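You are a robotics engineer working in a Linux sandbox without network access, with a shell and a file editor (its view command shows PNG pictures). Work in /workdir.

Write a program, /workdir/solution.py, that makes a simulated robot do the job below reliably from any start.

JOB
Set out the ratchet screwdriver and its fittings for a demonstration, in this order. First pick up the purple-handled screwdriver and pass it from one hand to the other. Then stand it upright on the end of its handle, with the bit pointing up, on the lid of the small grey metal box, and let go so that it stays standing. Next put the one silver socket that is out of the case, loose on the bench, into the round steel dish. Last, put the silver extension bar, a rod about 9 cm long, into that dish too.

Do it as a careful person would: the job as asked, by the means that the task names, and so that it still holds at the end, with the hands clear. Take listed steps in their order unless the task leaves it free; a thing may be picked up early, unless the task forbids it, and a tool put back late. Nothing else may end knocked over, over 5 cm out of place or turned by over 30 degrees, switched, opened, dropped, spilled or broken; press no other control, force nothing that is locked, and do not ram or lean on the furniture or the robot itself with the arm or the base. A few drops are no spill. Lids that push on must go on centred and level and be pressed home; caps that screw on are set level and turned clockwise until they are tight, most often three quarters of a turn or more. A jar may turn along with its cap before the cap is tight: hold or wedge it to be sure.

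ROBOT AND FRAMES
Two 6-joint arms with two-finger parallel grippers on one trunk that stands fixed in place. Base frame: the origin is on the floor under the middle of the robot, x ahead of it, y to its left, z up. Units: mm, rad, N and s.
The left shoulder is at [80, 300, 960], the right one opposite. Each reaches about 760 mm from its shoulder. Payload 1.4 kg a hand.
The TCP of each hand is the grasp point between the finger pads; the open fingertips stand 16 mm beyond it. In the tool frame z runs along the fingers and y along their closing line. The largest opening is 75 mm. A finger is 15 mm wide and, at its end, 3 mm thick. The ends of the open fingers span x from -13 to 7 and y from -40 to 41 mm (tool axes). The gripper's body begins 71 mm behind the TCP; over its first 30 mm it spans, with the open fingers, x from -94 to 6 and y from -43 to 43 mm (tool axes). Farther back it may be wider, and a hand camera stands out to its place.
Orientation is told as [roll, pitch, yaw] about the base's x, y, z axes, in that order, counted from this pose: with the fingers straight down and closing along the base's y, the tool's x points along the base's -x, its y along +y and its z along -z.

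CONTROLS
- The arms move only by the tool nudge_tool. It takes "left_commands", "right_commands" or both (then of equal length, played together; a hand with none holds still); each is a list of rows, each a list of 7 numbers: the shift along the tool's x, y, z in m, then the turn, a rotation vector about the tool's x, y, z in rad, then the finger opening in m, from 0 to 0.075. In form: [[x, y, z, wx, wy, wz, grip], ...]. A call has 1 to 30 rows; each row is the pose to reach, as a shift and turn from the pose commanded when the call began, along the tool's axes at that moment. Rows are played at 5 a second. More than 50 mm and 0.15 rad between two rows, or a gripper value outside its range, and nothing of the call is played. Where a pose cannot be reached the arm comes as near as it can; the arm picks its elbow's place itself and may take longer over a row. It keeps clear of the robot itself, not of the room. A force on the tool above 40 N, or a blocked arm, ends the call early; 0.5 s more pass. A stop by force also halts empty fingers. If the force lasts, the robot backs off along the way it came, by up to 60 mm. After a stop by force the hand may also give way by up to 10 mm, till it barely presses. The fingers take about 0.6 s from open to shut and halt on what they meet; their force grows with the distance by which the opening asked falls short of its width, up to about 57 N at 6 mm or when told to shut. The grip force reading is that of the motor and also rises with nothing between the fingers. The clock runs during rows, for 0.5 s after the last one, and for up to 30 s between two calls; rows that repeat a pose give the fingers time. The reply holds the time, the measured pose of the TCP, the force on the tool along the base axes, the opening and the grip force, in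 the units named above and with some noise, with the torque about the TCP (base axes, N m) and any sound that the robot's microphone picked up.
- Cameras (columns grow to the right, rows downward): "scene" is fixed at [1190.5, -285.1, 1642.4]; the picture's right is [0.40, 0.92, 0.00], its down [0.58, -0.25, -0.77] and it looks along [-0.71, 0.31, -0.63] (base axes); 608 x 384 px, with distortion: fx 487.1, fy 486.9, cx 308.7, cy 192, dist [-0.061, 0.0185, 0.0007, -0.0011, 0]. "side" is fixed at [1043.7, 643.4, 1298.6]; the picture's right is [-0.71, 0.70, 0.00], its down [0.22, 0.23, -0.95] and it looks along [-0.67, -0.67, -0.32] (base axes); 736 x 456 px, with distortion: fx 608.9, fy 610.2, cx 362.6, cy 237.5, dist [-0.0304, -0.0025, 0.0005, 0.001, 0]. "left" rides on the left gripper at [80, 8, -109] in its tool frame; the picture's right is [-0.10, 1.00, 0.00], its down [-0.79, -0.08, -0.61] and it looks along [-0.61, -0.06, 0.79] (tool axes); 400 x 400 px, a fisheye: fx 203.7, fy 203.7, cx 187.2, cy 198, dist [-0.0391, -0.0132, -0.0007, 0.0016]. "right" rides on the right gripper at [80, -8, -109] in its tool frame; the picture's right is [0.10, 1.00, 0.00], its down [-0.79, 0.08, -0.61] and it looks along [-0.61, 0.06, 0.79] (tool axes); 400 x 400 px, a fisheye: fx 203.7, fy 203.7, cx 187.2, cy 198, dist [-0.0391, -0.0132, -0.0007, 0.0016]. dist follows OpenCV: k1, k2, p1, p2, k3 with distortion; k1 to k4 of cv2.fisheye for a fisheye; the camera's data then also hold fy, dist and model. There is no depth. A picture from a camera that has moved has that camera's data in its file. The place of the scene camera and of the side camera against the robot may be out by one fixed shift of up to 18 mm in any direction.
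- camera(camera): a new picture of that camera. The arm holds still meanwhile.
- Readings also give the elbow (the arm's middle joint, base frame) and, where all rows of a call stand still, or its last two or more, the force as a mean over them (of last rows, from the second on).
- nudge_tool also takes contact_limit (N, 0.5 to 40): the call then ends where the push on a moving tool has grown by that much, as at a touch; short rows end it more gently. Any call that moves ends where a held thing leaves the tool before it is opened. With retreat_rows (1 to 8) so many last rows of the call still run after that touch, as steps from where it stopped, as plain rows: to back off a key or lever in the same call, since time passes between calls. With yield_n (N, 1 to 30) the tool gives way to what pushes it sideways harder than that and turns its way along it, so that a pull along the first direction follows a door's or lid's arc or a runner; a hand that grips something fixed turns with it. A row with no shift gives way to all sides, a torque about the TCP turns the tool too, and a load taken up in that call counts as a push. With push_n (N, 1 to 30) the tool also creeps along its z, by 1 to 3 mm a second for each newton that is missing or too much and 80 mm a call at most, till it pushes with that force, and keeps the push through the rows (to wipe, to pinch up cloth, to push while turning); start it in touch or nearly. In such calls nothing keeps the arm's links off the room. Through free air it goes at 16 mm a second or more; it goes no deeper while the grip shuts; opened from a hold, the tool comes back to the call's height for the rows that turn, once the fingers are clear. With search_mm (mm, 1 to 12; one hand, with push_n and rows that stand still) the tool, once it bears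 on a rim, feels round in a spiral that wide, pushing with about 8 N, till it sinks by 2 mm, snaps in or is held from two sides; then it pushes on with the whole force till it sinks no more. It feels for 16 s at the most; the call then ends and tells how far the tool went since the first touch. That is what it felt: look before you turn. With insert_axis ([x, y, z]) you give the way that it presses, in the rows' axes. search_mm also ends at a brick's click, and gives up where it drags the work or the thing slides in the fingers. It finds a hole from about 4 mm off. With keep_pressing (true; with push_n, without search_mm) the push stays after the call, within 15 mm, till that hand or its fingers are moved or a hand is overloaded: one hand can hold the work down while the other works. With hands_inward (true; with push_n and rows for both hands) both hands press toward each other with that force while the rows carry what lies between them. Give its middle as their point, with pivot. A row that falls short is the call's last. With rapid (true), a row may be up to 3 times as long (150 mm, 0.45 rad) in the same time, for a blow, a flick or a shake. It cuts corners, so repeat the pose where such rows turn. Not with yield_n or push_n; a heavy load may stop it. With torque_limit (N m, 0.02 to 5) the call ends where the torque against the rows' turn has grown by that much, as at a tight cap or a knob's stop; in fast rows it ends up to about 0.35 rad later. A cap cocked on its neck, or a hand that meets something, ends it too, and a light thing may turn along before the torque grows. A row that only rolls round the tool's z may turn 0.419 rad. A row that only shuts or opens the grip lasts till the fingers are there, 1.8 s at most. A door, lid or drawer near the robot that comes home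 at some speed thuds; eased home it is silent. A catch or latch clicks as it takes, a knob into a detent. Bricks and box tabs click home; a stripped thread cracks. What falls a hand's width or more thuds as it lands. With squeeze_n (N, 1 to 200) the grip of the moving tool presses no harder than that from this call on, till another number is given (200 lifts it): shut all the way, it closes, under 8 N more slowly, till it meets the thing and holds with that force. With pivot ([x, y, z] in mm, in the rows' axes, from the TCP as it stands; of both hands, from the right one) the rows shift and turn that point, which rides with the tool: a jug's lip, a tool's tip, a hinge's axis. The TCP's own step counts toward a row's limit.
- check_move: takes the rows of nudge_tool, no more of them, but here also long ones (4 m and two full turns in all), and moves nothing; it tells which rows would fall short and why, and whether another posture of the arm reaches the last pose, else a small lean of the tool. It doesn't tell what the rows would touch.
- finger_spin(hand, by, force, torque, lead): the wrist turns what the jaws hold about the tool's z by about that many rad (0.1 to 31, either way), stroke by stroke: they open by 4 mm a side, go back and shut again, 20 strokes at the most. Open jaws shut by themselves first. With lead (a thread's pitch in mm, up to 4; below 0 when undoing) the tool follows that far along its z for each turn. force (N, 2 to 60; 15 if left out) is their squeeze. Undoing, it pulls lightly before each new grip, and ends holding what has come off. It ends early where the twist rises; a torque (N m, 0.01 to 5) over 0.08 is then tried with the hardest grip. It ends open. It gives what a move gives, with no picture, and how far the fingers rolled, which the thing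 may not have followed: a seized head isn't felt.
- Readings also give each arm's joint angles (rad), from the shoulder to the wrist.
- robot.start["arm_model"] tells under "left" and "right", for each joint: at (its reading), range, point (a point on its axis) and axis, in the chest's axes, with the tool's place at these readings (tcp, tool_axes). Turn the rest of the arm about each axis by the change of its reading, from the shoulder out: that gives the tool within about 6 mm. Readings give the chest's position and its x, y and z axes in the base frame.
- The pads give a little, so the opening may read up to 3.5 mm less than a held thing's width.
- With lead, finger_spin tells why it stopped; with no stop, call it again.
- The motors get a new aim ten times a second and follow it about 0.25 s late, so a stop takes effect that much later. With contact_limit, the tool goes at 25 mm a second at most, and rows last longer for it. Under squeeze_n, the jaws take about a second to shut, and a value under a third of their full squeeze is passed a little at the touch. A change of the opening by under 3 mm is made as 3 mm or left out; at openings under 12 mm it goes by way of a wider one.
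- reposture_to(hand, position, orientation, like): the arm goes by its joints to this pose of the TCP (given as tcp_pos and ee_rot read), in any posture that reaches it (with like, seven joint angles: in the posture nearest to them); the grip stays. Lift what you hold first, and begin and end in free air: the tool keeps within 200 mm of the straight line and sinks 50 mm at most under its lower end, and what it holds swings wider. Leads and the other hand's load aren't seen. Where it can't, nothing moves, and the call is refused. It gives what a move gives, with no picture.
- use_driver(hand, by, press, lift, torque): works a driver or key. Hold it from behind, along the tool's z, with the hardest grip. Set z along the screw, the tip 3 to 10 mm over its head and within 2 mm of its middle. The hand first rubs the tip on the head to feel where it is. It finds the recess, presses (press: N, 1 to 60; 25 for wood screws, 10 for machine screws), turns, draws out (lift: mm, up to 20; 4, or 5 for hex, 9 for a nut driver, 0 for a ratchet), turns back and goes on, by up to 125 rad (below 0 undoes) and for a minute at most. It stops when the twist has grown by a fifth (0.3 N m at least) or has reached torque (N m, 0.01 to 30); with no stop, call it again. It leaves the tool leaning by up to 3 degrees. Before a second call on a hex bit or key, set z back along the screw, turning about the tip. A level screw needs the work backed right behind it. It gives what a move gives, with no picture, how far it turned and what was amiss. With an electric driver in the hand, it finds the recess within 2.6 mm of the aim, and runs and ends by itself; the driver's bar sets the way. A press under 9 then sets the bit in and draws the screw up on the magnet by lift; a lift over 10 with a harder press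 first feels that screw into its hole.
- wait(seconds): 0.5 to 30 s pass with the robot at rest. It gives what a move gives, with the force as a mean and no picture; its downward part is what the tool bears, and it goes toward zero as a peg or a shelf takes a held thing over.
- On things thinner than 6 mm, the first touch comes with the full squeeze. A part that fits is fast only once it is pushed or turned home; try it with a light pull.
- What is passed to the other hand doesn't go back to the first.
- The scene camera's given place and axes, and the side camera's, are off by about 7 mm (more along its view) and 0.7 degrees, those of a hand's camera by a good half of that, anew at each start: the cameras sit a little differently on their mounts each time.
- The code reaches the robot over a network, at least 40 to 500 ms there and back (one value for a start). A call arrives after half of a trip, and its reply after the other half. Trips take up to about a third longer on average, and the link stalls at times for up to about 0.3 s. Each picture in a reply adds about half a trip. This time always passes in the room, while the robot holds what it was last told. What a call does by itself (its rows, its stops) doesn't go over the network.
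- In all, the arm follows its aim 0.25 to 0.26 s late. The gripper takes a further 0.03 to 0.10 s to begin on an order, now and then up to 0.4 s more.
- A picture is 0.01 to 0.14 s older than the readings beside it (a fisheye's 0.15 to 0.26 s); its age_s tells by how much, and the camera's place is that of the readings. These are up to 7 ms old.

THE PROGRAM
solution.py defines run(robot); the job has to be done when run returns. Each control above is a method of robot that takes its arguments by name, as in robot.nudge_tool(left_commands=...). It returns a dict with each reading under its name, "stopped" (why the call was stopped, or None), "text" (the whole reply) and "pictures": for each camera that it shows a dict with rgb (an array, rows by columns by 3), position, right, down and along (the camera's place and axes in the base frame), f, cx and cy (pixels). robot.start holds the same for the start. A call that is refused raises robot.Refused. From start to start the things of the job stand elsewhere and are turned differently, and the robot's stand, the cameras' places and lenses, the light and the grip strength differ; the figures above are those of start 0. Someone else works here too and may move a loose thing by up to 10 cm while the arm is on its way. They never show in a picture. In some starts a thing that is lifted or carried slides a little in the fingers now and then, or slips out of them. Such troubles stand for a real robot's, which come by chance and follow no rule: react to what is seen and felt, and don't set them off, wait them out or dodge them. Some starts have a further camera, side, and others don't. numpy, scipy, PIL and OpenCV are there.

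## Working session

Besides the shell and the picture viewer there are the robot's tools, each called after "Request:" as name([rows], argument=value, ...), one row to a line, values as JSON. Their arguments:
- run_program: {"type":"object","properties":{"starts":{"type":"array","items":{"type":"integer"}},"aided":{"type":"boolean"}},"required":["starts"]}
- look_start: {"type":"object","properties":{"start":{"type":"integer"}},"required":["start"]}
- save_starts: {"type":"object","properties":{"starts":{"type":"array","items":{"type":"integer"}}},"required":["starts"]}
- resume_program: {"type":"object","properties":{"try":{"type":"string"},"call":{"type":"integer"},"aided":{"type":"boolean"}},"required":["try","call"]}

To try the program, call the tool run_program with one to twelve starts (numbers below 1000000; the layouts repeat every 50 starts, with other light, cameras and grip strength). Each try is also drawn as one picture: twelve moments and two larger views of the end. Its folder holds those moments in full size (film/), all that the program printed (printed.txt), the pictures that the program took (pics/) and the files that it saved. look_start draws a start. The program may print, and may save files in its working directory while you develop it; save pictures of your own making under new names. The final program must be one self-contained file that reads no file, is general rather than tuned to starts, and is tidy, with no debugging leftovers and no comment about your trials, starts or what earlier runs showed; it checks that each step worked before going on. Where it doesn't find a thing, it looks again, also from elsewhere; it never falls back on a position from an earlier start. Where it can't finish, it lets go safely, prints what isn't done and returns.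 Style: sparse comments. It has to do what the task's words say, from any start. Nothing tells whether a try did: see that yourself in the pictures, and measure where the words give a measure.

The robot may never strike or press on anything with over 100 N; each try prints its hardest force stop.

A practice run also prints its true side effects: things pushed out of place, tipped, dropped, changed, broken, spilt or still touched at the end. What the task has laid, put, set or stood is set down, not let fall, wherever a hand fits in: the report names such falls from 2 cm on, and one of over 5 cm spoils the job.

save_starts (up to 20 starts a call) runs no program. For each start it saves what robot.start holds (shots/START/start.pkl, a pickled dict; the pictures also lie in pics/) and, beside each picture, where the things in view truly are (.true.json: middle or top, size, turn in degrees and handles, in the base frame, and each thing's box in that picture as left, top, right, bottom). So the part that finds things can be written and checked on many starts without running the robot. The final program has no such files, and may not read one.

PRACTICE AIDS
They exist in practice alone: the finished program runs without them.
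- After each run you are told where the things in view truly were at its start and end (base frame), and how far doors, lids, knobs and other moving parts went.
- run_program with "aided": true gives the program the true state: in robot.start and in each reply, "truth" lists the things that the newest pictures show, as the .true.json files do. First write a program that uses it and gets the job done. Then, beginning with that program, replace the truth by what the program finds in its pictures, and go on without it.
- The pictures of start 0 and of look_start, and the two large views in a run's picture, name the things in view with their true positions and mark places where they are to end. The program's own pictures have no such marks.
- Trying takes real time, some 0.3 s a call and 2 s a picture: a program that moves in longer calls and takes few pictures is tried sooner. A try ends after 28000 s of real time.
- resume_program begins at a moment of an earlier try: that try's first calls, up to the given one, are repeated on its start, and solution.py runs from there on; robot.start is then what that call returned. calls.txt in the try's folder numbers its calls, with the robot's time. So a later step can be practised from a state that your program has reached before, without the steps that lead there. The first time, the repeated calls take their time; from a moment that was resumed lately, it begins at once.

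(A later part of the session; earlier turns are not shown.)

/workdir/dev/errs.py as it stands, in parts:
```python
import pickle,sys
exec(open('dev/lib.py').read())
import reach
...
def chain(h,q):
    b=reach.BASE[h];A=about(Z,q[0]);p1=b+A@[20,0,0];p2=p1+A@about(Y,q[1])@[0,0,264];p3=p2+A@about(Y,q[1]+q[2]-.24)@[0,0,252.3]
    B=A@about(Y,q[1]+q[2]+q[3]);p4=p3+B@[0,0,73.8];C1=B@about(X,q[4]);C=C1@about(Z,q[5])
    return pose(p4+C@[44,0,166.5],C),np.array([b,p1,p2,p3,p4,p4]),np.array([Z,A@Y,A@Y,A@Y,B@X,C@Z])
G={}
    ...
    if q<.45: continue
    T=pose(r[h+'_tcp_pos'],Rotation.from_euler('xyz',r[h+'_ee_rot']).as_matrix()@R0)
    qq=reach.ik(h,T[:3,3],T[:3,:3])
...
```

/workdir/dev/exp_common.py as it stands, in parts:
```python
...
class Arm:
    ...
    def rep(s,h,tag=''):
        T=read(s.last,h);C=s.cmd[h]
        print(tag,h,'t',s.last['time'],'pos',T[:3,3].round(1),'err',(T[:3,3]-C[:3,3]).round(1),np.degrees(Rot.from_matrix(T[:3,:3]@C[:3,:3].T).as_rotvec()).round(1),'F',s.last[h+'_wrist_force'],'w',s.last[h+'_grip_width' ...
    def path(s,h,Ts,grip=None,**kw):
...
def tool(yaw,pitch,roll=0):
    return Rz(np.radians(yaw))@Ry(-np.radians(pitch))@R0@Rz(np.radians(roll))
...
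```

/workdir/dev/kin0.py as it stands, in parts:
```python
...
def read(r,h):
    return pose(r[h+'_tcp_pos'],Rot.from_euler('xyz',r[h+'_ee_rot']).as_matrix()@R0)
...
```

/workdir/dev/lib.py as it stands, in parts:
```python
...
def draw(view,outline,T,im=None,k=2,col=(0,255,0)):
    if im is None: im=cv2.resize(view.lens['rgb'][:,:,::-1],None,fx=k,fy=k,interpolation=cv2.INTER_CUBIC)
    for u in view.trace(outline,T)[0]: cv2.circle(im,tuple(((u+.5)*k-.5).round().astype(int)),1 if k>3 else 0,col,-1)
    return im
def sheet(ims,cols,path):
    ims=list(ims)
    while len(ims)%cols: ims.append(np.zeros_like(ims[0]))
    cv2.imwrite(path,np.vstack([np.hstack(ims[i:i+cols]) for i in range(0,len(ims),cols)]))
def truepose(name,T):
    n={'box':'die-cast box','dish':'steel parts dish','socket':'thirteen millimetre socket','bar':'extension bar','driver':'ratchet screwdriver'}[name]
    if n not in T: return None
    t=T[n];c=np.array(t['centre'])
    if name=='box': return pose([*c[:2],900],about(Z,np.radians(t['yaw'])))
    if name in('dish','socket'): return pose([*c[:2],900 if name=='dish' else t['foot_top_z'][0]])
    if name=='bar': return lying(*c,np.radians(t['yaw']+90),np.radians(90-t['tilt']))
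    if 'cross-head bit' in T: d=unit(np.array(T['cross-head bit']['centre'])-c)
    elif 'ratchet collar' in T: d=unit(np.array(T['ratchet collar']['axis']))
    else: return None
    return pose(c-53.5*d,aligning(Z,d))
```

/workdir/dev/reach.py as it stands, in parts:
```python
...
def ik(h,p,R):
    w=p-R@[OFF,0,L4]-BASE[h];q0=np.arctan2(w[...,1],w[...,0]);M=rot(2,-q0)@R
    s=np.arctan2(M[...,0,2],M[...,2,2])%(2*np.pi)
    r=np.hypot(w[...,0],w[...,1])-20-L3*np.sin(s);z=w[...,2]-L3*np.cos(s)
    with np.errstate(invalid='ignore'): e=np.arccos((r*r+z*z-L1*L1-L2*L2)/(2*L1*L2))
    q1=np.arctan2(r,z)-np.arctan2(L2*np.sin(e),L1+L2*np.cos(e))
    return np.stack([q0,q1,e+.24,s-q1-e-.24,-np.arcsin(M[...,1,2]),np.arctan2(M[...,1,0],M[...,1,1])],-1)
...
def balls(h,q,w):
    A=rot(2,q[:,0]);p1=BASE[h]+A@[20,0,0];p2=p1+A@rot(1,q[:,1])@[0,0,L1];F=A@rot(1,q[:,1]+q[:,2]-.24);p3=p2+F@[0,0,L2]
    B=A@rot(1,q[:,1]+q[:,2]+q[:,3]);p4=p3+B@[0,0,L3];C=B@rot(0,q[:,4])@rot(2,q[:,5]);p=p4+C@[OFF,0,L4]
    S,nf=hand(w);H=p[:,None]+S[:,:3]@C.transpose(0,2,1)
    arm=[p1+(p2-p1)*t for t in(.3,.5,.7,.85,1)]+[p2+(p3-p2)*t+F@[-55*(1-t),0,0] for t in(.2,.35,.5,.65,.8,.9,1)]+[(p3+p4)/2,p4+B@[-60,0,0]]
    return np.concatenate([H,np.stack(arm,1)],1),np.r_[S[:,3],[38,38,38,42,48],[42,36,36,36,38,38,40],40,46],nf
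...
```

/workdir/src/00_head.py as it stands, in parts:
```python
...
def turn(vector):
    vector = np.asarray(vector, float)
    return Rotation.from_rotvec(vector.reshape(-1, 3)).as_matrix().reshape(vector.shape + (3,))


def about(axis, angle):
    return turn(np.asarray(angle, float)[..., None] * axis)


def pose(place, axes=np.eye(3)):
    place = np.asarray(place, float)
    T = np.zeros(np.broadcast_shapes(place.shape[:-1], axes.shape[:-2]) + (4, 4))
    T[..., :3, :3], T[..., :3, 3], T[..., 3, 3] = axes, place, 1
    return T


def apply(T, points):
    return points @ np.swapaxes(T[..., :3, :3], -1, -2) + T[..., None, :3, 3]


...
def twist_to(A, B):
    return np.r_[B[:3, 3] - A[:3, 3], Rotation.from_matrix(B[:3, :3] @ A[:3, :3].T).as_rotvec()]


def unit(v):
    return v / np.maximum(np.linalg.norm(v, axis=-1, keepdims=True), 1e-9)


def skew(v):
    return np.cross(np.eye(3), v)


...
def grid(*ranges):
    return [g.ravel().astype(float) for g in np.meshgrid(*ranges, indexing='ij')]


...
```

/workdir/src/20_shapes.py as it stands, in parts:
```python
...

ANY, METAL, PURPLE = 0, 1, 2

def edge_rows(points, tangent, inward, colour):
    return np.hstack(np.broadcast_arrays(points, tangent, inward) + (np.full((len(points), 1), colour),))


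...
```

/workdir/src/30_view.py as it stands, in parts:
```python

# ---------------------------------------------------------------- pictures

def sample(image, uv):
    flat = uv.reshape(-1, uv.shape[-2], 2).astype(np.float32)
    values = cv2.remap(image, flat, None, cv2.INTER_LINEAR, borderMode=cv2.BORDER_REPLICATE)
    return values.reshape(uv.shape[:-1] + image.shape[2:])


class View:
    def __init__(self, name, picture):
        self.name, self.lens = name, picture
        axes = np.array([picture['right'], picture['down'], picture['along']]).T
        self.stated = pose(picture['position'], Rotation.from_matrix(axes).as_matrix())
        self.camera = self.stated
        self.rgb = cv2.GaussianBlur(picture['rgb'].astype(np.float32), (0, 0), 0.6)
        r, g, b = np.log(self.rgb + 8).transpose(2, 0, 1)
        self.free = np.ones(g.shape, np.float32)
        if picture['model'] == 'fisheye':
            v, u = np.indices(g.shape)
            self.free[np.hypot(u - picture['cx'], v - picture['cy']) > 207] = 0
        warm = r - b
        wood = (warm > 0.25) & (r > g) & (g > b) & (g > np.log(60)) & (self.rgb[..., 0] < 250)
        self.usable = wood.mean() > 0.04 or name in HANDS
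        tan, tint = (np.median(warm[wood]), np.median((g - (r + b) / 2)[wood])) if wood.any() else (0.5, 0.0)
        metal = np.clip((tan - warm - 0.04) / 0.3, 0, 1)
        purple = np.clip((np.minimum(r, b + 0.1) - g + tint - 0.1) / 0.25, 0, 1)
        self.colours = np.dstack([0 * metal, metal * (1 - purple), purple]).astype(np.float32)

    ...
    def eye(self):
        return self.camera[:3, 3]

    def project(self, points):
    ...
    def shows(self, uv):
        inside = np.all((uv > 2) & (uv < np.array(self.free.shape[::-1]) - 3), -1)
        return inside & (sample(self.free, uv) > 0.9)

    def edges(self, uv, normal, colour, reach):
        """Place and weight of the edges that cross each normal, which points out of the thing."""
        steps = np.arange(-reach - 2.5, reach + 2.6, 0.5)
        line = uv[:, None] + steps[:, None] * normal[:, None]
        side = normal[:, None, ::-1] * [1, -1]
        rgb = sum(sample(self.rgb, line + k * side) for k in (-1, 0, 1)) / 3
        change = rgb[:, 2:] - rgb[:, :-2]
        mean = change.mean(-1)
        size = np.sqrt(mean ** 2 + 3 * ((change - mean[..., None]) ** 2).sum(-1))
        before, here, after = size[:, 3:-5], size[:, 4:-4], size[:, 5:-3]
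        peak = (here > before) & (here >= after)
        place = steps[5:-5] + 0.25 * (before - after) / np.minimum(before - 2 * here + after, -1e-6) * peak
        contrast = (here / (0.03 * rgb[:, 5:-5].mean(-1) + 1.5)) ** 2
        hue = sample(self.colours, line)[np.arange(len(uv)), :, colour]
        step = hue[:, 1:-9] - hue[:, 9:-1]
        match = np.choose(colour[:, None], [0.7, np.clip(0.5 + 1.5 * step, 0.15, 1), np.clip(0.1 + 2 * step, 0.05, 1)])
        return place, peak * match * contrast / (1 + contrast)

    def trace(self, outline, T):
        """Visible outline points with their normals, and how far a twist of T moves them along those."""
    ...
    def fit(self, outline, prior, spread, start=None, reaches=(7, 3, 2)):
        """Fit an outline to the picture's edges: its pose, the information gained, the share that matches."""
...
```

View /tmp/a.png

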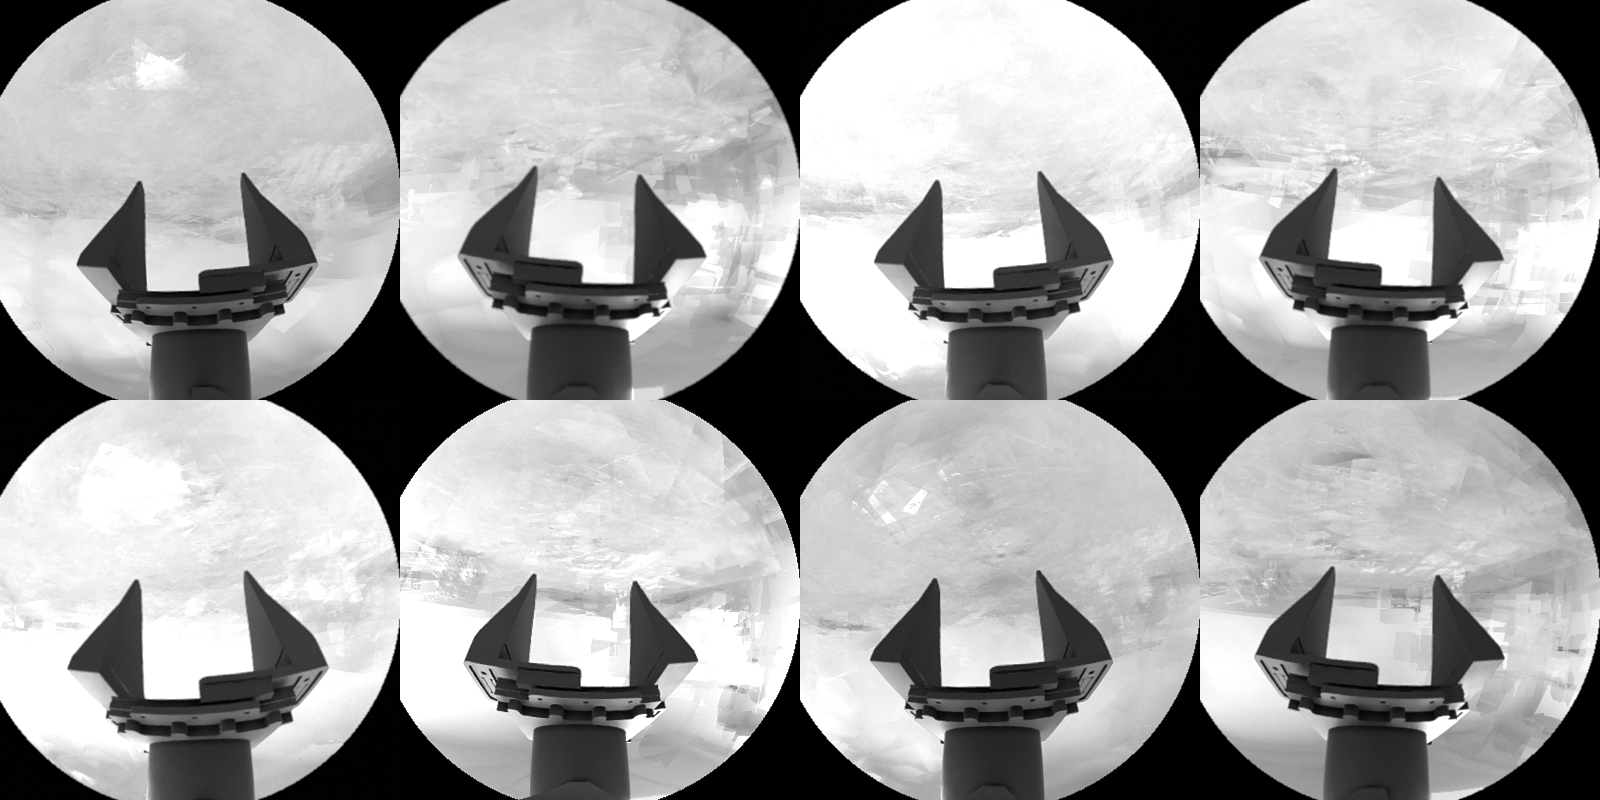

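```bash
cd /workdir; python3 - <<'E'
import re
s=open('src/20_shapes.py').read()
s=s.replace("ANY, METAL, PURPLE = 0, 1, 2","ANY, METAL, PURPLE, DARK = range(4)")
open('src/20_shapes.py','w').write(s)
s=open('src/30_view.py').read()
s=s.replace("np.dstack([0 * metal, metal * (1 - purple), purple])","np.dstack([0 * metal, metal * (1 - purple), purple, -g])")
s=s.replace("""        match = np.choose(colour[:, None], [0.7, np.clip(0.5 + 1.5 * step, 0.15, 1), np.clip(0.1 + 2 * step, 0.05, 1)])
""","""        faint, strong = np.clip(0.5 + 1.5 * step, 0.15, 1), np.clip(0.1 + 2 * step, 0.05, 1)
        match = np.choose(colour[:, None], [0.7, faint, strong, strong])
""")
open('src/30_view.py','w').write(s)
E
cat > dev/fing2.py <<'E'
exec(open('dev/lib.py').read())
import pickle
R0=np.diag([-1.,1,-1])
V=[]
for s in range(30):
    d=pickle.load(open(f'shots/{s}/start.pkl','rb'))
    for h in HANDS:
        V.append((View(h,d['pictures'][h]),pose(d[h+'_tcp_pos'],Rotation.from_euler('xyz',d[h+'_ee_rot']).as_matrix()@R0),d[h+'_grip_width']))
M=np.array([(np.linalg.inv(T)@v.stated) for v,T,w in V])
for i in(0,1): print(M[i::2,:3,3].mean(0),M[i::2,:3,3].std(0),np.degrees(np.std([twist_to(M[i],m)[3:] for m in M[i::2]],axis=0)))
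# chain of knots: outer base -> tip -> inner base ; (x, thickness, z)
K=np.array([(7,22,-55),(7,18,-42),(7,13,-28),(7,7,-13),(7,4.7,0),(7,3,14),(7,1.5,16),(3,0,16),(-4,0,15),(-11,0,8),(-19,0,-2),(-25,0,-12),(-33,0,-25),(-45,0,-40)],float)
def outline(eye,idx=False):
    rows=[];I=[]
    for sg in(-1,1):
        P=(K+[0,37.5,0])*[1,sg,1]
        for i,(a,b) in enumerate(zip(P,P[1:])):
            t=np.array([.17,.5,.83]);rows.append(edge_rows(a+t[:,None]*(b-a),unit(b-a),np.array([0,sg*42,-15])-(a+b)/2,DARK));I+=[(i,x,sg) for x in t]
    return np.array(I) if idx else np.vstack(rows)
lever=np.eye(6);
for it in range(6):
    A=[];b=[];tw=[];Q=[];ims=[]
    for v,T,w in V:
        J=np.eye(6);J[:3,3:]=-skew(T[:3,3]-v.eye)
        S=J@np.diag(np.r_[[4.]*3,[.008]*3]**2)@J.T
        F,info,q=v.fit(outline,T,S,reaches=(12,5,2,2));Q.append(q)
        ims.append(draw(v,outline,F,k=4)[620:1100,280:1320])
        if q<.5: continue
        e=twist_to(T,F);tw.append(np.r_[e[:3]@T[:3,:3],np.degrees(e[3:]@T[:3,:3])])
        uv,n,c,Jc,sh=v.trace(outline,F);pl,wt=v.edges(uv,n,c,2);j=wt.argmax(1);ar=np.arange(len(uv))
        for (i,t,sg),jj,p,ww in zip(outline(0,True),Jc,pl[ar,j],wt[ar,j]):
            row=np.zeros((len(K),3));g=(jj[:3]@F[:3,:3])*[1,sg,1];row[int(i)]=g*(1-t);row[int(i)+1]=g*t;A.append(row.ravel()*ww);b.append(p*ww)
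    A=np.array(A);b=np.array(b);free=np.ones_like(K);free[:7,0]=0;free[7:,1]=0;free[:5,2]=.1;free[9:,2]=.1;free=free.ravel()
    A=A*free;d=np.linalg.solve(A.T@A+np.eye(len(free))*5,A.T@b)*free
    tw=np.array(tw);print(it,len(tw),np.median(Q).round(2),'rms',b.std().round(2),'mean',tw.mean(0),'sd',tw.std(0))
    K+=d.reshape(K.shape);m=tw.mean(0)
    Pm=K+[0,37.5,0];K+=[m[0],0,m[2]]+np.cross(np.radians([0,m[4],0]),Pm)
print(K.round(1).tolist());print(np.round(Q,2))
sheet([cv2.resize(i,None,fx=.5,fy=.5,interpolation=cv2.INTER_AREA) for i in ims[:12]],3,'/tmp/a.png')
E
python3 dev/fing2.py
```

```text
[  80.03    7.82 -108.13] [0.71 0.8  0.28] [0.06 0.07 0.06]
[  80.03   -7.87 -109.27] [1.08 0.99 0.58] [0.05 0.06 0.05]
0 60 0.66 rms 0.35 mean [-0.37 -0.51  1.37 -0.   -0.92 -0.01] sd [3.97 2.55 3.52 0.26 0.18 0.14]
1 60 0.73 rms 0.19 mean [ 0.   -0.49  0.04  0.07 -0.12  0.02] sd [3.97 2.55 3.52 0.22 0.17 0.16]
2 60 0.73 rms 0.19 mean [-0.01 -0.49  0.02  0.08 -0.03  0.02] sd [3.97 2.55 3.51 0.22 0.18 0.16]
3 60 0.73 rms 0.19 mean [-0.   -0.49  0.    0.08 -0.02  0.02] sd [3.97 2.55 3.51 0.22 0.18 0.16]
4 60 0.73 rms 0.19 mean [-0.   -0.49 -0.    0.08 -0.02  0.03] sd [3.97 2.55 3.51 0.22 0.18 0.16]
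5 60 0.74 rms 0.19 mean [ 0.   -0.49 -0.    0.08 -0.02  0.02] sd [3.97 2.55 3.51 0.22 0.18 0.16]
[[7.7, 22.9, -53.4], [7.4, 18.6, -40.4], [7.2, 12.9, -26.4], [6.9, 7.0, -11.4], [6.6, 4.9, 1.6], [6.4, 2.7, 15.0], [6.3, 0.6, 16.5], [3.6, 0.0, 16.6], [-4.9, 0.0, 16.2], [-11.4, 0.0, 9.2], [-19.7, 0.0, -0.9], [-26.1, 0.0, -11.1], [-34.2, 0.0, -24.2], [-44.7, 0.0, -39.4]]
[0.72 0.7  0.93 0.89 0.73 0.75 0.69 0.75 0.72 0.76 0.7  0.72 0.69 0.78 0.77 0.75 0.71 0.76 0.71 0.78 0.73 0.76 0.75 0.71 0.76 0.76 0.75 0.82 0.76 0.7  0.94 0.92 0.74
 0.72 0.69 0.81 0.66 0.64 0.73 0.74 0.73 0.7  0.76 0.73 0.72 0.73 0.7  0.79 0.73 0.74 0.77 0.75 0.73 0.75 0.7  0.8  0.72 0.68 0.76 0.73]
```

View /tmp/a.png

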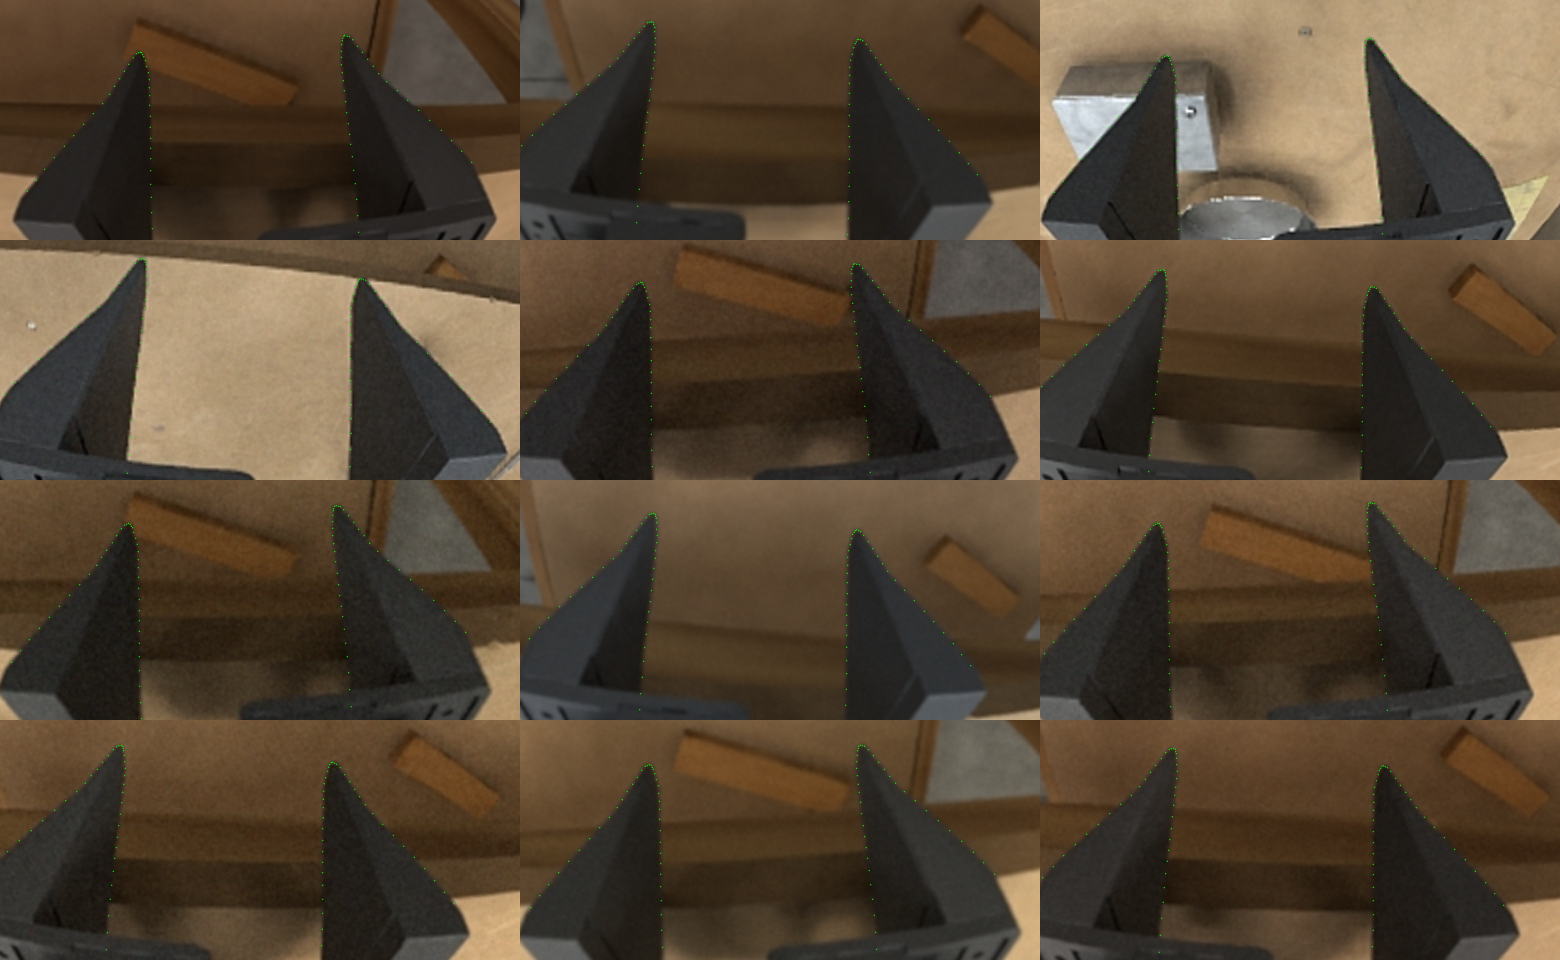

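```bash
cd /workdir; cat > dev/errs2.py <<'E'
exec(open('dev/errs.py').read().split("if __name__")[0])
for k,L in G.items():
    LG=pickle.load(open(f'runs/{k[0]}/log.pkl','rb'));h=k[1]
    Q=[]
    for tag,r,c in LG:
        if 'time' in r:
            T=pose(r[h+'_tcp_pos'],Rotation.from_euler('xyz',r[h+'_ee_rot']).as_matrix()@R0);Q.append(reach.ik(h,T[:3,3],T[:3,:3]))
    Q=np.array(Q);d=np.zeros(6);DD=[d]
    for a,b in zip(Q,Q[1:]): d=np.clip(d+(b-a)/.01,-1,1);DD.append(d)
    dirs=[DD[np.argmin(np.abs(Q-l[1]).sum(1))] for l in L]
    Ms=np.array([(np.linalg.inv(l[0])@l[2])[:3,3] for l in L])
    def res(x,use):
        out=[]
        for (T,q,S,Tc,info,B,F),d in zip(L,dirs):
            Tt,P,A=chain(h,q)
            tq=np.array([np.cross(Tt[:3,3]-60*Tt[:3,2]-44*Tt[:3,0]-p,-Z)@a for p,a in zip(P,A)])/np.array([1,400,400,150,100,44])
            cam=chain(h,q+x[:6]+use[0]*x[12:18]*d+use[1]*x[18:24]*tq)[0]@np.linalg.inv(Tt)@S@pose(x[6:9],turn(x[9:12]))
            e=twist_to(F,S@np.linalg.inv(cam)@B)
            out.append(np.linalg.cholesky(np.linalg.inv(np.linalg.inv(info)+np.diag(np.r_[[.5]*3,[.002]*3]**2))).T@e)
        return np.r_[np.concatenate(out),x[:6]/.04,x[6:9]/4,x[9:12]/.008,x[12:]/.01]
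    print(k,'mount sd',Ms.std(0))
    for use in((0,0),(1,0),(1,1)):
        s=least_squares(res,np.zeros(24),loss='soft_l1',args=(use,))
        print('  ',use,'cost/n %.1f'%(2*s.cost/len(L)),'dq',np.degrees(s.x[:6]),'b',np.degrees(s.x[12:18]) if use[0] else '','c',np.degrees(s.x[18:]) if use[1] else '',s.x[6:9].round(1))
E
python3 dev/errs2.py
```

```text
('006_start0', 'left') mount sd [0.51 0.45 0.42]
   (0, 0) cost/n 11.0 dq [ 0.52  0.94 -0.42  1.61 -0.02 -4.76] b  c  [-2.   3.4 -6. ]
   (1, 0) cost/n 6.8 dq [ 0.57  1.1  -1.25  2.18  0.08 -4.79] b [-0.17 -0.11 -0.12 -0.21 -0.07 -0.27] c  [-2.4  0.4 -5.6]
   (1, 1) cost/n 6.3 dq [ 0.58  1.85 -2.79  2.57  0.12 -4.78] b [-0.18 -0.06 -0.1  -0.17 -0.09 -0.27] c [-0.   -0.63  1.5  -0.26  0.03  0.  ] [-2.4 -0.3 -5.4]
('006_start0', 'right') mount sd [0.73 0.43 0.52]
   (0, 0) cost/n 18.0 dq [-0.22 -0.85  0.73 -2.52 -2.26  3.31] b  c  [  3.9   5.1 -11.1]
   (1, 0) cost/n 16.8 dq [-0.35 -1.    0.98 -2.65 -2.43  3.21] b [ 0.01  0.01  0.07 -0.01 -0.13 -0.34] c  [  5.    4.6 -10.8]
   (1, 1) cost/n 14.5 dq [-0.31 -4.51  3.95 -3.95 -2.39  3.18] b [ 0.07 -0.12 -0.01 -0.05 -0.17 -0.41] c [ 0.    1.92 -0.74 -0.17 -0.25  0.  ] [ 4.2  7.  -9.1]
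('006_start15', 'left') mount sd [0.58 0.51 0.35]
   (0, 0) cost/n 7.3 dq [ 0.9   0.32 -0.39  0.63  2.14 -1.18] b  c  [-0.3  1.6 -7.7]
   (1, 0) cost/n 5.5 dq [ 0.86  0.34 -0.32  0.52  2.12 -1.23] b [-0.13 -0.06 -0.03 -0.03 -0.08 -0.13] c  [-0.3  1.9 -8. ]
   (1, 1) cost/n 5.4 dq [ 0.86 -0.14 -0.28  0.45  2.1  -1.23] b [-0.13 -0.08 -0.02 -0.01 -0.09 -0.14] c [ 0.    0.46  0.05  0.03 -0.01  0.  ] [-0.4  1.9 -8. ]
('006_start15', 'right') mount sd [0.69 0.34 0.65]
   (0, 0) cost/n 5.5 dq [ 0.08  0.17  0.24  0.05  1.02 -1.06] b  c  [ 2.7  3.6 -5.3]
   (1, 0) cost/n 4.2 dq [ 0.1   0.45 -0.13  0.12  1.07 -1.07] b [-0.11 -0.03  0.01 -0.02 -0.05 -0.09] c  [ 2.5  4.  -6.4]
   (1, 1) cost/n 3.8 dq [ 0.1   0.47 -0.71  0.31  1.09 -1.07] b [-0.11  0.01  0.05 -0.   -0.05 -0.08] c [ 0.   -0.06  0.14  0.62  0.5   0.  ] [ 2.5  2.  -4.9]
('006_start9', 'left') mount sd [0.58 0.4  0.52]
   (0, 0) cost/n 8.7 dq [ 0.71  0.67 -0.53  1.23  1.26  1.41] b  c  [-1.   2.2  3.3]
   (1, 0) cost/n 4.9 dq [ 0.74  0.89 -0.97  1.53  1.26  1.5 ] b [-0.18 -0.1  -0.03 -0.05 -0.05 -0.14] c  [-2.   1.4  3.2]
   (1, 1) cost/n 4.6 dq [ 0.76  1.24 -1.76  1.75  1.29  1.52] b [-0.18 -0.05  0.01 -0.   -0.05 -0.12] c [ 0.   -0.28  0.52  0.26  0.31  0.  ] [-2.1  0.4  4. ]
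('006_start9', 'right') mount sd [0.54 0.37 0.58]
   (0, 0) cost/n 5.4 dq [ 0.86  0.02 -0.44 -1.09  0.72 -0.66] b  c  [  2.3  -0.1 -13.8]
   (1, 0) cost/n 5.2 dq [ 0.9  -0.03 -0.23 -1.29  0.74 -0.62] b [-0.05 -0.03 -0.04  0.02 -0.02 -0.01] c  [  2.2   0.4 -14.1]
   (1, 1) cost/n 4.7 dq [ 0.91 -1.28 -0.24 -0.82  0.75 -0.61] b [-0.06 -0.04 -0.03 -0.01 -0.03 -0.03] c [-0.    0.83  0.22 -0.6   0.33  0.  ] [  2.4  -0.3 -13. ]
('006_start27', 'left') mount sd [0.5  0.63 0.39]
   (0, 0) cost/n 16.7 dq [ 0.17  1.5  -0.62  2.16 -0.95 -0.02] b  c  [ 4.6  8.6 -3.1]
   (1, 0) cost/n 11.8 dq [ 0.38  2.3  -2.92  3.6  -1.01  0.22] b [-0.28 -0.15 -0.01 -0.18 -0.05 -0.07] c  [ 2.3  3.3 -3.4]
   (1, 1) cost/n 9.1 dq [ 0.37  4.24 -6.53  4.09 -0.92  0.22] b [-0.29 -0.04  0.03  0.03 -0.07 -0.11] c [-0.   -1.39  3.18  0.22  0.06  0.  ] [ 2.4  2.1 -3.6]
('006_start27', 'right') mount sd [0.37 0.6  0.35]
   (0, 0) cost/n 6.8 dq [-0.21 -0.39  0.02 -0.97 -1.65  2.11] b  c  [ 5.9  1.3 -6.1]
   (1, 0) cost/n 6.1 dq [-0.2  -0.25 -0.12 -0.96 -1.66  2.08] b [-0.07 -0.06 -0.06 -0.   -0.05 -0.07] c  [ 6.1  1.3 -6.6]
   (1, 1) cost/n 5.0 dq [-0.16 -2.11  0.94 -1.15 -1.68  2.08] b [-0.06 -0.04 -0.04 -0.03 -0.04 -0.1 ] c [-0.    1.07 -0.03 -0.56  0.15  0.  ] [ 5.9  2.2 -5.6]
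```

```bash
cd /workdir; cat > src/10_arm.py <<'E'
# ---------------------------------------------------------------- arms

BASES = dict(left=np.array([60, 300, 960.0]), right=np.array([60, -300, 960.0]))
UPPER, FORE, WRIST, STRAIGHT = 264.0, 252.3, 73.8, 0.24
TCP = np.array([44, 0, 166.5])
LOWEST = np.array([-2.0, -1.2, STRAIGHT + 0.22, -1.48, -1.46, -1.98])
HIGHEST = np.array([2.0, 1.9, 2.6, 1.48, 1.46, 1.98])
WIDE = 75.0


def links(hand, q):
    """Frames of the upper arm, the forearm, the wrist and the tool."""
    yaw, shoulder, elbow, pitch, swing, roll = np.moveaxis(q, -1, 0)
    base = about(Z, yaw)
    upper = pose(BASES[hand] + 20 * base[..., 0], base @ about(Y, shoulder))
    fore = upper @ pose(UPPER * Z, about(Y, elbow - STRAIGHT))
    wrist = fore @ pose(FORE * Z, about(Y, pitch + STRAIGHT))
    return upper, fore, wrist, wrist @ pose(WRIST * Z, about(X, swing) @ about(Z, roll)) @ pose(TCP)


def forward(hand, q):
    return links(hand, q)[3]


def inverse(hand, T):
    """Joint angles for a tool pose; beyond reach the elbow comes out past straight."""
    x, y, z = np.moveaxis(T[..., :3, 3] - T[..., :3, :3] @ TCP - BASES[hand], -1, 0)
    yaw = np.arctan2(y, x)
    M = about(Z, -yaw) @ T[..., :3, :3]
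    dip = np.arctan2(M[..., 0, 2], M[..., 2, 2]) % (2 * np.pi)
    out, up = np.hypot(x, y) - 20 - WRIST * np.sin(dip), z - WRIST * np.cos(dip)
    cos = (out ** 2 + up ** 2 - UPPER ** 2 - FORE ** 2) / (2 * UPPER * FORE)
    bend = np.arccos(np.clip(cos, -1, 1)) - np.maximum(cos - 1, 0)
    shoulder = np.arctan2(out, up) - np.arctan2(FORE * np.sin(bend), UPPER + FORE * np.cos(bend))
    return np.stack([yaw, shoulder, bend + STRAIGHT, dip - shoulder - bend - STRAIGHT,
                     -np.arcsin(np.clip(M[..., 1, 2], -1, 1)), np.arctan2(M[..., 1, 0], M[..., 1, 1])], -1)


def facing(place, yaw, pitch, roll=0.0):
    """Tool pose with the fingers raised by pitch from straight down, toward the bearing yaw."""
    return pose(place, about(Z, yaw) @ about(Y, np.pi - np.asarray(pitch)) @ about(Z, roll))


def finger_balls(side, opening):
    z = np.array([14.5, 10, 5, -1, -8, -16, -25, -35, -46, -58])
    r = np.interp(-z, [-15, 11, 26, 58], [1.5, 3.5, 6.5, 12])
    back = np.interp(-z, [-16, -9, 24, 40, 58], [-7, -13, -35, -48, -92])
    return np.vstack([np.c_[7 - r + share * (back - 7 + 2 * r), side * (opening / 2 + r), z, r] for share in (0, 0.5, 1)])


def arm_parts(opening):
    """The arm as convex groups of balls (x, y, z, radius), each with the link that carries it."""
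    parts = [(3, finger_balls(-1, opening)), (3, finger_balls(1, opening)),
             (3, [(x, y, -76, 14) for x in (-8, -44, -82) for y in (-30, 0, 30)]),
             (3, [(-44, 0, z, 31) for z in (-105, -135, -165)] + [(-80, 0, -100, 16)]),
             (3, [(x, 0, -120, 8) for x in (0, 25, 55)] + [(87, y, -116, 16) for y in (-8, 8)]),
             (2, [(0, 0, 0, 40), (0, 0, 37, 40), (-60, 0, WRIST, 46)]),
             (1, [(-55 * (1 - t), 0, FORE * t, 38) for t in np.linspace(0.2, 0.9, 6)]),
             (0, [(0, 0, UPPER * t, 38) for t in np.linspace(0.1, 0.85, 5)] + [(0, 0, UPPER, 48)])]
    return [(link, np.array(balls, float)) for link, balls in parts]


def arm_balls(hand, q, opening):
    frames = links(hand, q)
    return [(apply(frames[link], balls[:, :3]), balls[:, 3]) for link, balls in arm_parts(opening)]


E
cat > src/20_shapes.py <<'E'
# ---------------------------------------------------------------- shapes

BOX = np.array([60, 40, (LID - BENCH) / 2])
# Round things as cylinders along their own z: from, to, radius.
SECTIONS = dict(driver=[(0, 8, 13), (8, 121.5, 17), (121.5, 220, 5)], socket=[(-12.5, 12.5, 9)],
                bar=[(-44.5, 0, 6), (0, 44.5, 4.6)], dish=[(0, DISH_RIM - BENCH, 76)])
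HANDLE = [(9, 14.8), (15, 15.7), (25, 16.4), (38, 16.7), (55, 16.2), (70, 14.7), (85, 13.6), (95, 14.4), (103, 16.5)]
FINGER = np.array([(7.7, 22.9, -53.4), (7.4, 18.6, -40.4), (7.2, 12.9, -26.4), (6.9, 7, -11.4), (6.6, 4.9, 1.6),
                   (6.4, 2.7, 15), (6.3, 0.6, 16.5), (3.6, 0, 16.6), (-4.9, 0, 16.2), (-11.4, 0, 9.2),
                   (-19.7, 0, -0.9), (-26.1, 0, -11.1), (-34.2, 0, -24.2), (-44.7, 0, -39.4)])


def skin(name):
    """Points on a thing's surface, in convex groups."""
    if name == 'box':
        return [np.stack(grid((-1, 1), (-1, 1), (0, 2)), 1) * BOX]
    groups = []
    for low, high, radius in SECTIONS[name]:
        angle, height = grid(np.arange(8) * np.pi / 4, np.linspace(low, high, 2 + int((high - low) / 30)))
        groups.append(np.c_[radius * np.cos(angle), radius * np.sin(angle), height])
    return groups


def distance(name, T, points):
    x, y, z = np.moveaxis((points - T[:3, 3]) @ T[:3, :3], -1, 0)

    def outside(*excess):
        return np.sqrt(sum(np.maximum(e, 0) ** 2 for e in excess)) + np.minimum(np.max(excess, 0), 0)

    if name == 'box':
        return outside(np.abs(x) - BOX[0], np.abs(y) - BOX[1], z - 2 * BOX[2])
    rho = np.hypot(x, y)
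    if name == 'dish':
        floor, rim = DISH_FLOOR - BENCH, DISH_RIM - BENCH - 1
        up = np.clip(z, 0, rim)
        return np.minimum(np.hypot(rho - np.interp(up, [floor, rim], [66, 74]), z - up) - 2, outside(rho - 66, z - floor))
    return np.min([outside(rho - r, np.maximum(low - z, z - high)) for low, high, r in SECTIONS[name]], 0)


# An outline is rows of: point, tangent, direction into the thing, colour expected there.
ANY, METAL, PURPLE, DARK = range(4)


def edge_rows(points, tangent, inward, colour):
    return np.hstack(np.broadcast_arrays(points, tangent, inward) + (np.full((len(points), 1), colour),))


def flanks(eye, profile, colour, step):
    """Both sides of the silhouette of a turned part, given as (height, radius) pairs."""
    heights, radii = np.array(profile, float).T
    s = np.arange(heights[0], heights[-1] + 0.01, step)
    r = np.interp(s, heights, radii)
    slope = np.gradient(r, s)
    cos = (r + slope * (eye[2] - s)) / np.hypot(*eye[:2])
    s, r, slope, cos = (v[np.abs(cos) < 0.9] for v in (s, r, slope, cos))
    rows = []
    for side in (-1, 1):
        angle = np.arctan2(eye[1], eye[0]) + side * np.arccos(cos)
        out = np.c_[np.cos(angle), np.sin(angle), 0 * s]
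        rows.append(edge_rows(out * r[:, None] + s[:, None] * Z, out * slope[:, None] + Z, -out, colour))
    return np.vstack(rows)


def ring(eye, height, radius, colour, count, arc=np.pi, far=False, inward=None):
    angle = np.arctan2(eye[1], eye[0]) + np.pi * far + arc * np.linspace(-1, 1, count, endpoint=arc < np.pi)
    out = np.c_[np.cos(angle), np.sin(angle), 0 * angle]
    return edge_rows(out * radius + height * Z, np.cross(Z, out), -out if inward is None else inward, colour)


def rod_end(eye, height, radius, count):
    side = np.sign(height)
    return ring(eye, height, radius, METAL, count, 1.1, side * (eye[2] - height) > 0, -side * Z)


def driver_outline(eye):
    return np.vstack([
        flanks(eye, HANDLE, PURPLE, 3), flanks(eye, [(111, 16), (119, 16)], ANY, 4),
        flanks(eye, [(130, 3.7), (178, 3.7)], ANY, 4), flanks(eye, [(184, 5), (205, 5)], ANY, 3),
        ring(eye, 7.5, 14.5, PURPLE, 13, 1.0, inward=Z), ring(eye, 107.3, 16.8, PURPLE, 13, 1.0, inward=-Z)])


def socket_outline(eye):
    rows = [flanks(eye, [(-10, 8.8), (10, 8.8)], METAL, 2), rod_end(eye, -12.5, 8.8, 11), rod_end(eye, 12.5, 8.8, 11)]
    if abs(unit(eye)[2]) > 0.35:
        rows.append(ring(eye, 12.5 * np.sign(eye[2]), 6.9, ANY, 14))
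    return np.vstack(rows)


def bar_outline(eye):
    return np.vstack([flanks(eye, [(-42, 6), (-4, 6)], METAL, 3), flanks(eye, [(3, 4.6), (42, 4.4)], METAL, 3),
                      rod_end(eye, -44.5, 5.8, 8), rod_end(eye, 44.5, 4.0, 8)])


def dish_outline(eye):
    return np.vstack([ring(eye, 41.5, 76, METAL, 64), ring(eye, DISH_FLOOR - BENCH, 65, ANY, 14, 0.9, True)])


def box_outline(eye):
    middle, rows = BOX[2] * Z, []
    for along, u, v in ((0, 1, 2), (1, 0, 2), (2, 0, 1)):
        for su, sv in ((-1, -1), (-1, 1), (1, -1), (1, 1)):
            faces = sum(s * (eye - middle)[k] > BOX[k] for k, s in ((u, su), (v, sv)))
            if faces == 1 or (faces == 2 and along < 2):
                out = su * np.eye(3)[u] + sv * np.eye(3)[v]
                run = np.arange(7 - BOX[along], BOX[along] - 6, 5)[:, None] * np.eye(3)[along]
                corner = middle + out * (BOX - (1.2 if along == 2 else 0))
                rows.append(edge_rows(corner + run, np.eye(3)[along], -out, METAL if faces == 1 else ANY))
    return np.vstack(rows)


def fingers_outline(eye):
    rows = []
    for side in (-1, 1):
        corners = (FINGER + WIDE / 2 * Y) * [1, side, 1]
        for a, b in zip(corners, corners[1:]):
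            points = a + np.array([[1], [3], [5]]) / 6 * (b - a)
            rows.append(edge_rows(points, unit(b - a), [0, side * 42, -15] - (a + b) / 2, DARK))
    return np.vstack(rows)


OUTLINES = dict(driver=driver_outline, socket=socket_outline, bar=bar_outline, dish=dish_outline, box=box_outline)


E
python3 - <<'E'
s=open('/workdir/dev/lib.py').read()
s=s.replace("if name in('dish','socket'): return pose([*c[:2],900 if name=='dish' else t['foot_top_z'][0]])","if name=='dish': return pose([*c[:2],900])\n    if name=='socket': return pose([*c[:2],np.mean(t['foot_top_z'])])")
s+='''

def shot(s):
    import pickle,json
    d=pickle.load(open(f'/workdir/shots/{s}/start.pkl','rb'));T={}
    for f in glob.glob(f'/workdir/shots/{s}/pics/*.true.json'):
        for t in json.load(open(f))['things']: T[t['name']]=t
    return d,T
'''
open('/workdir/dev/lib.py','w').write(s)
E
cat > /tmp/t.py <<'E'
exec(open('dev/lib.py').read())
ims=[]
for s in list(range(0,30,3)):
    d,T=shot(s)
    for c in('scene','side'):
        v=View(c,d['pictures'][c]);x,y=np.meshgrid(np.arange(1000,280,-2.5),np.arange(550,-700,-2.5),indexing='ij')
        uv=v.project(np.dstack([x,y,0*x+905]));im=(sample(v.lens['rgb'],uv)*v.shows(uv)[...,None])[...,::-1].astype(np.uint8)
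        m=(sample(v.colours,uv)*v.shows(uv)[...,None]);m=(np.dstack([m[...,1]+m[...,2],m[...,1],m[...,1]+m[...,2]]).clip(0,1)*255).astype(np.uint8)
        ims+=[im,m]
sheet(ims[:24],4,'/tmp/a.png')
E
python3 /tmp/t.py
```

```text
(no output)
```

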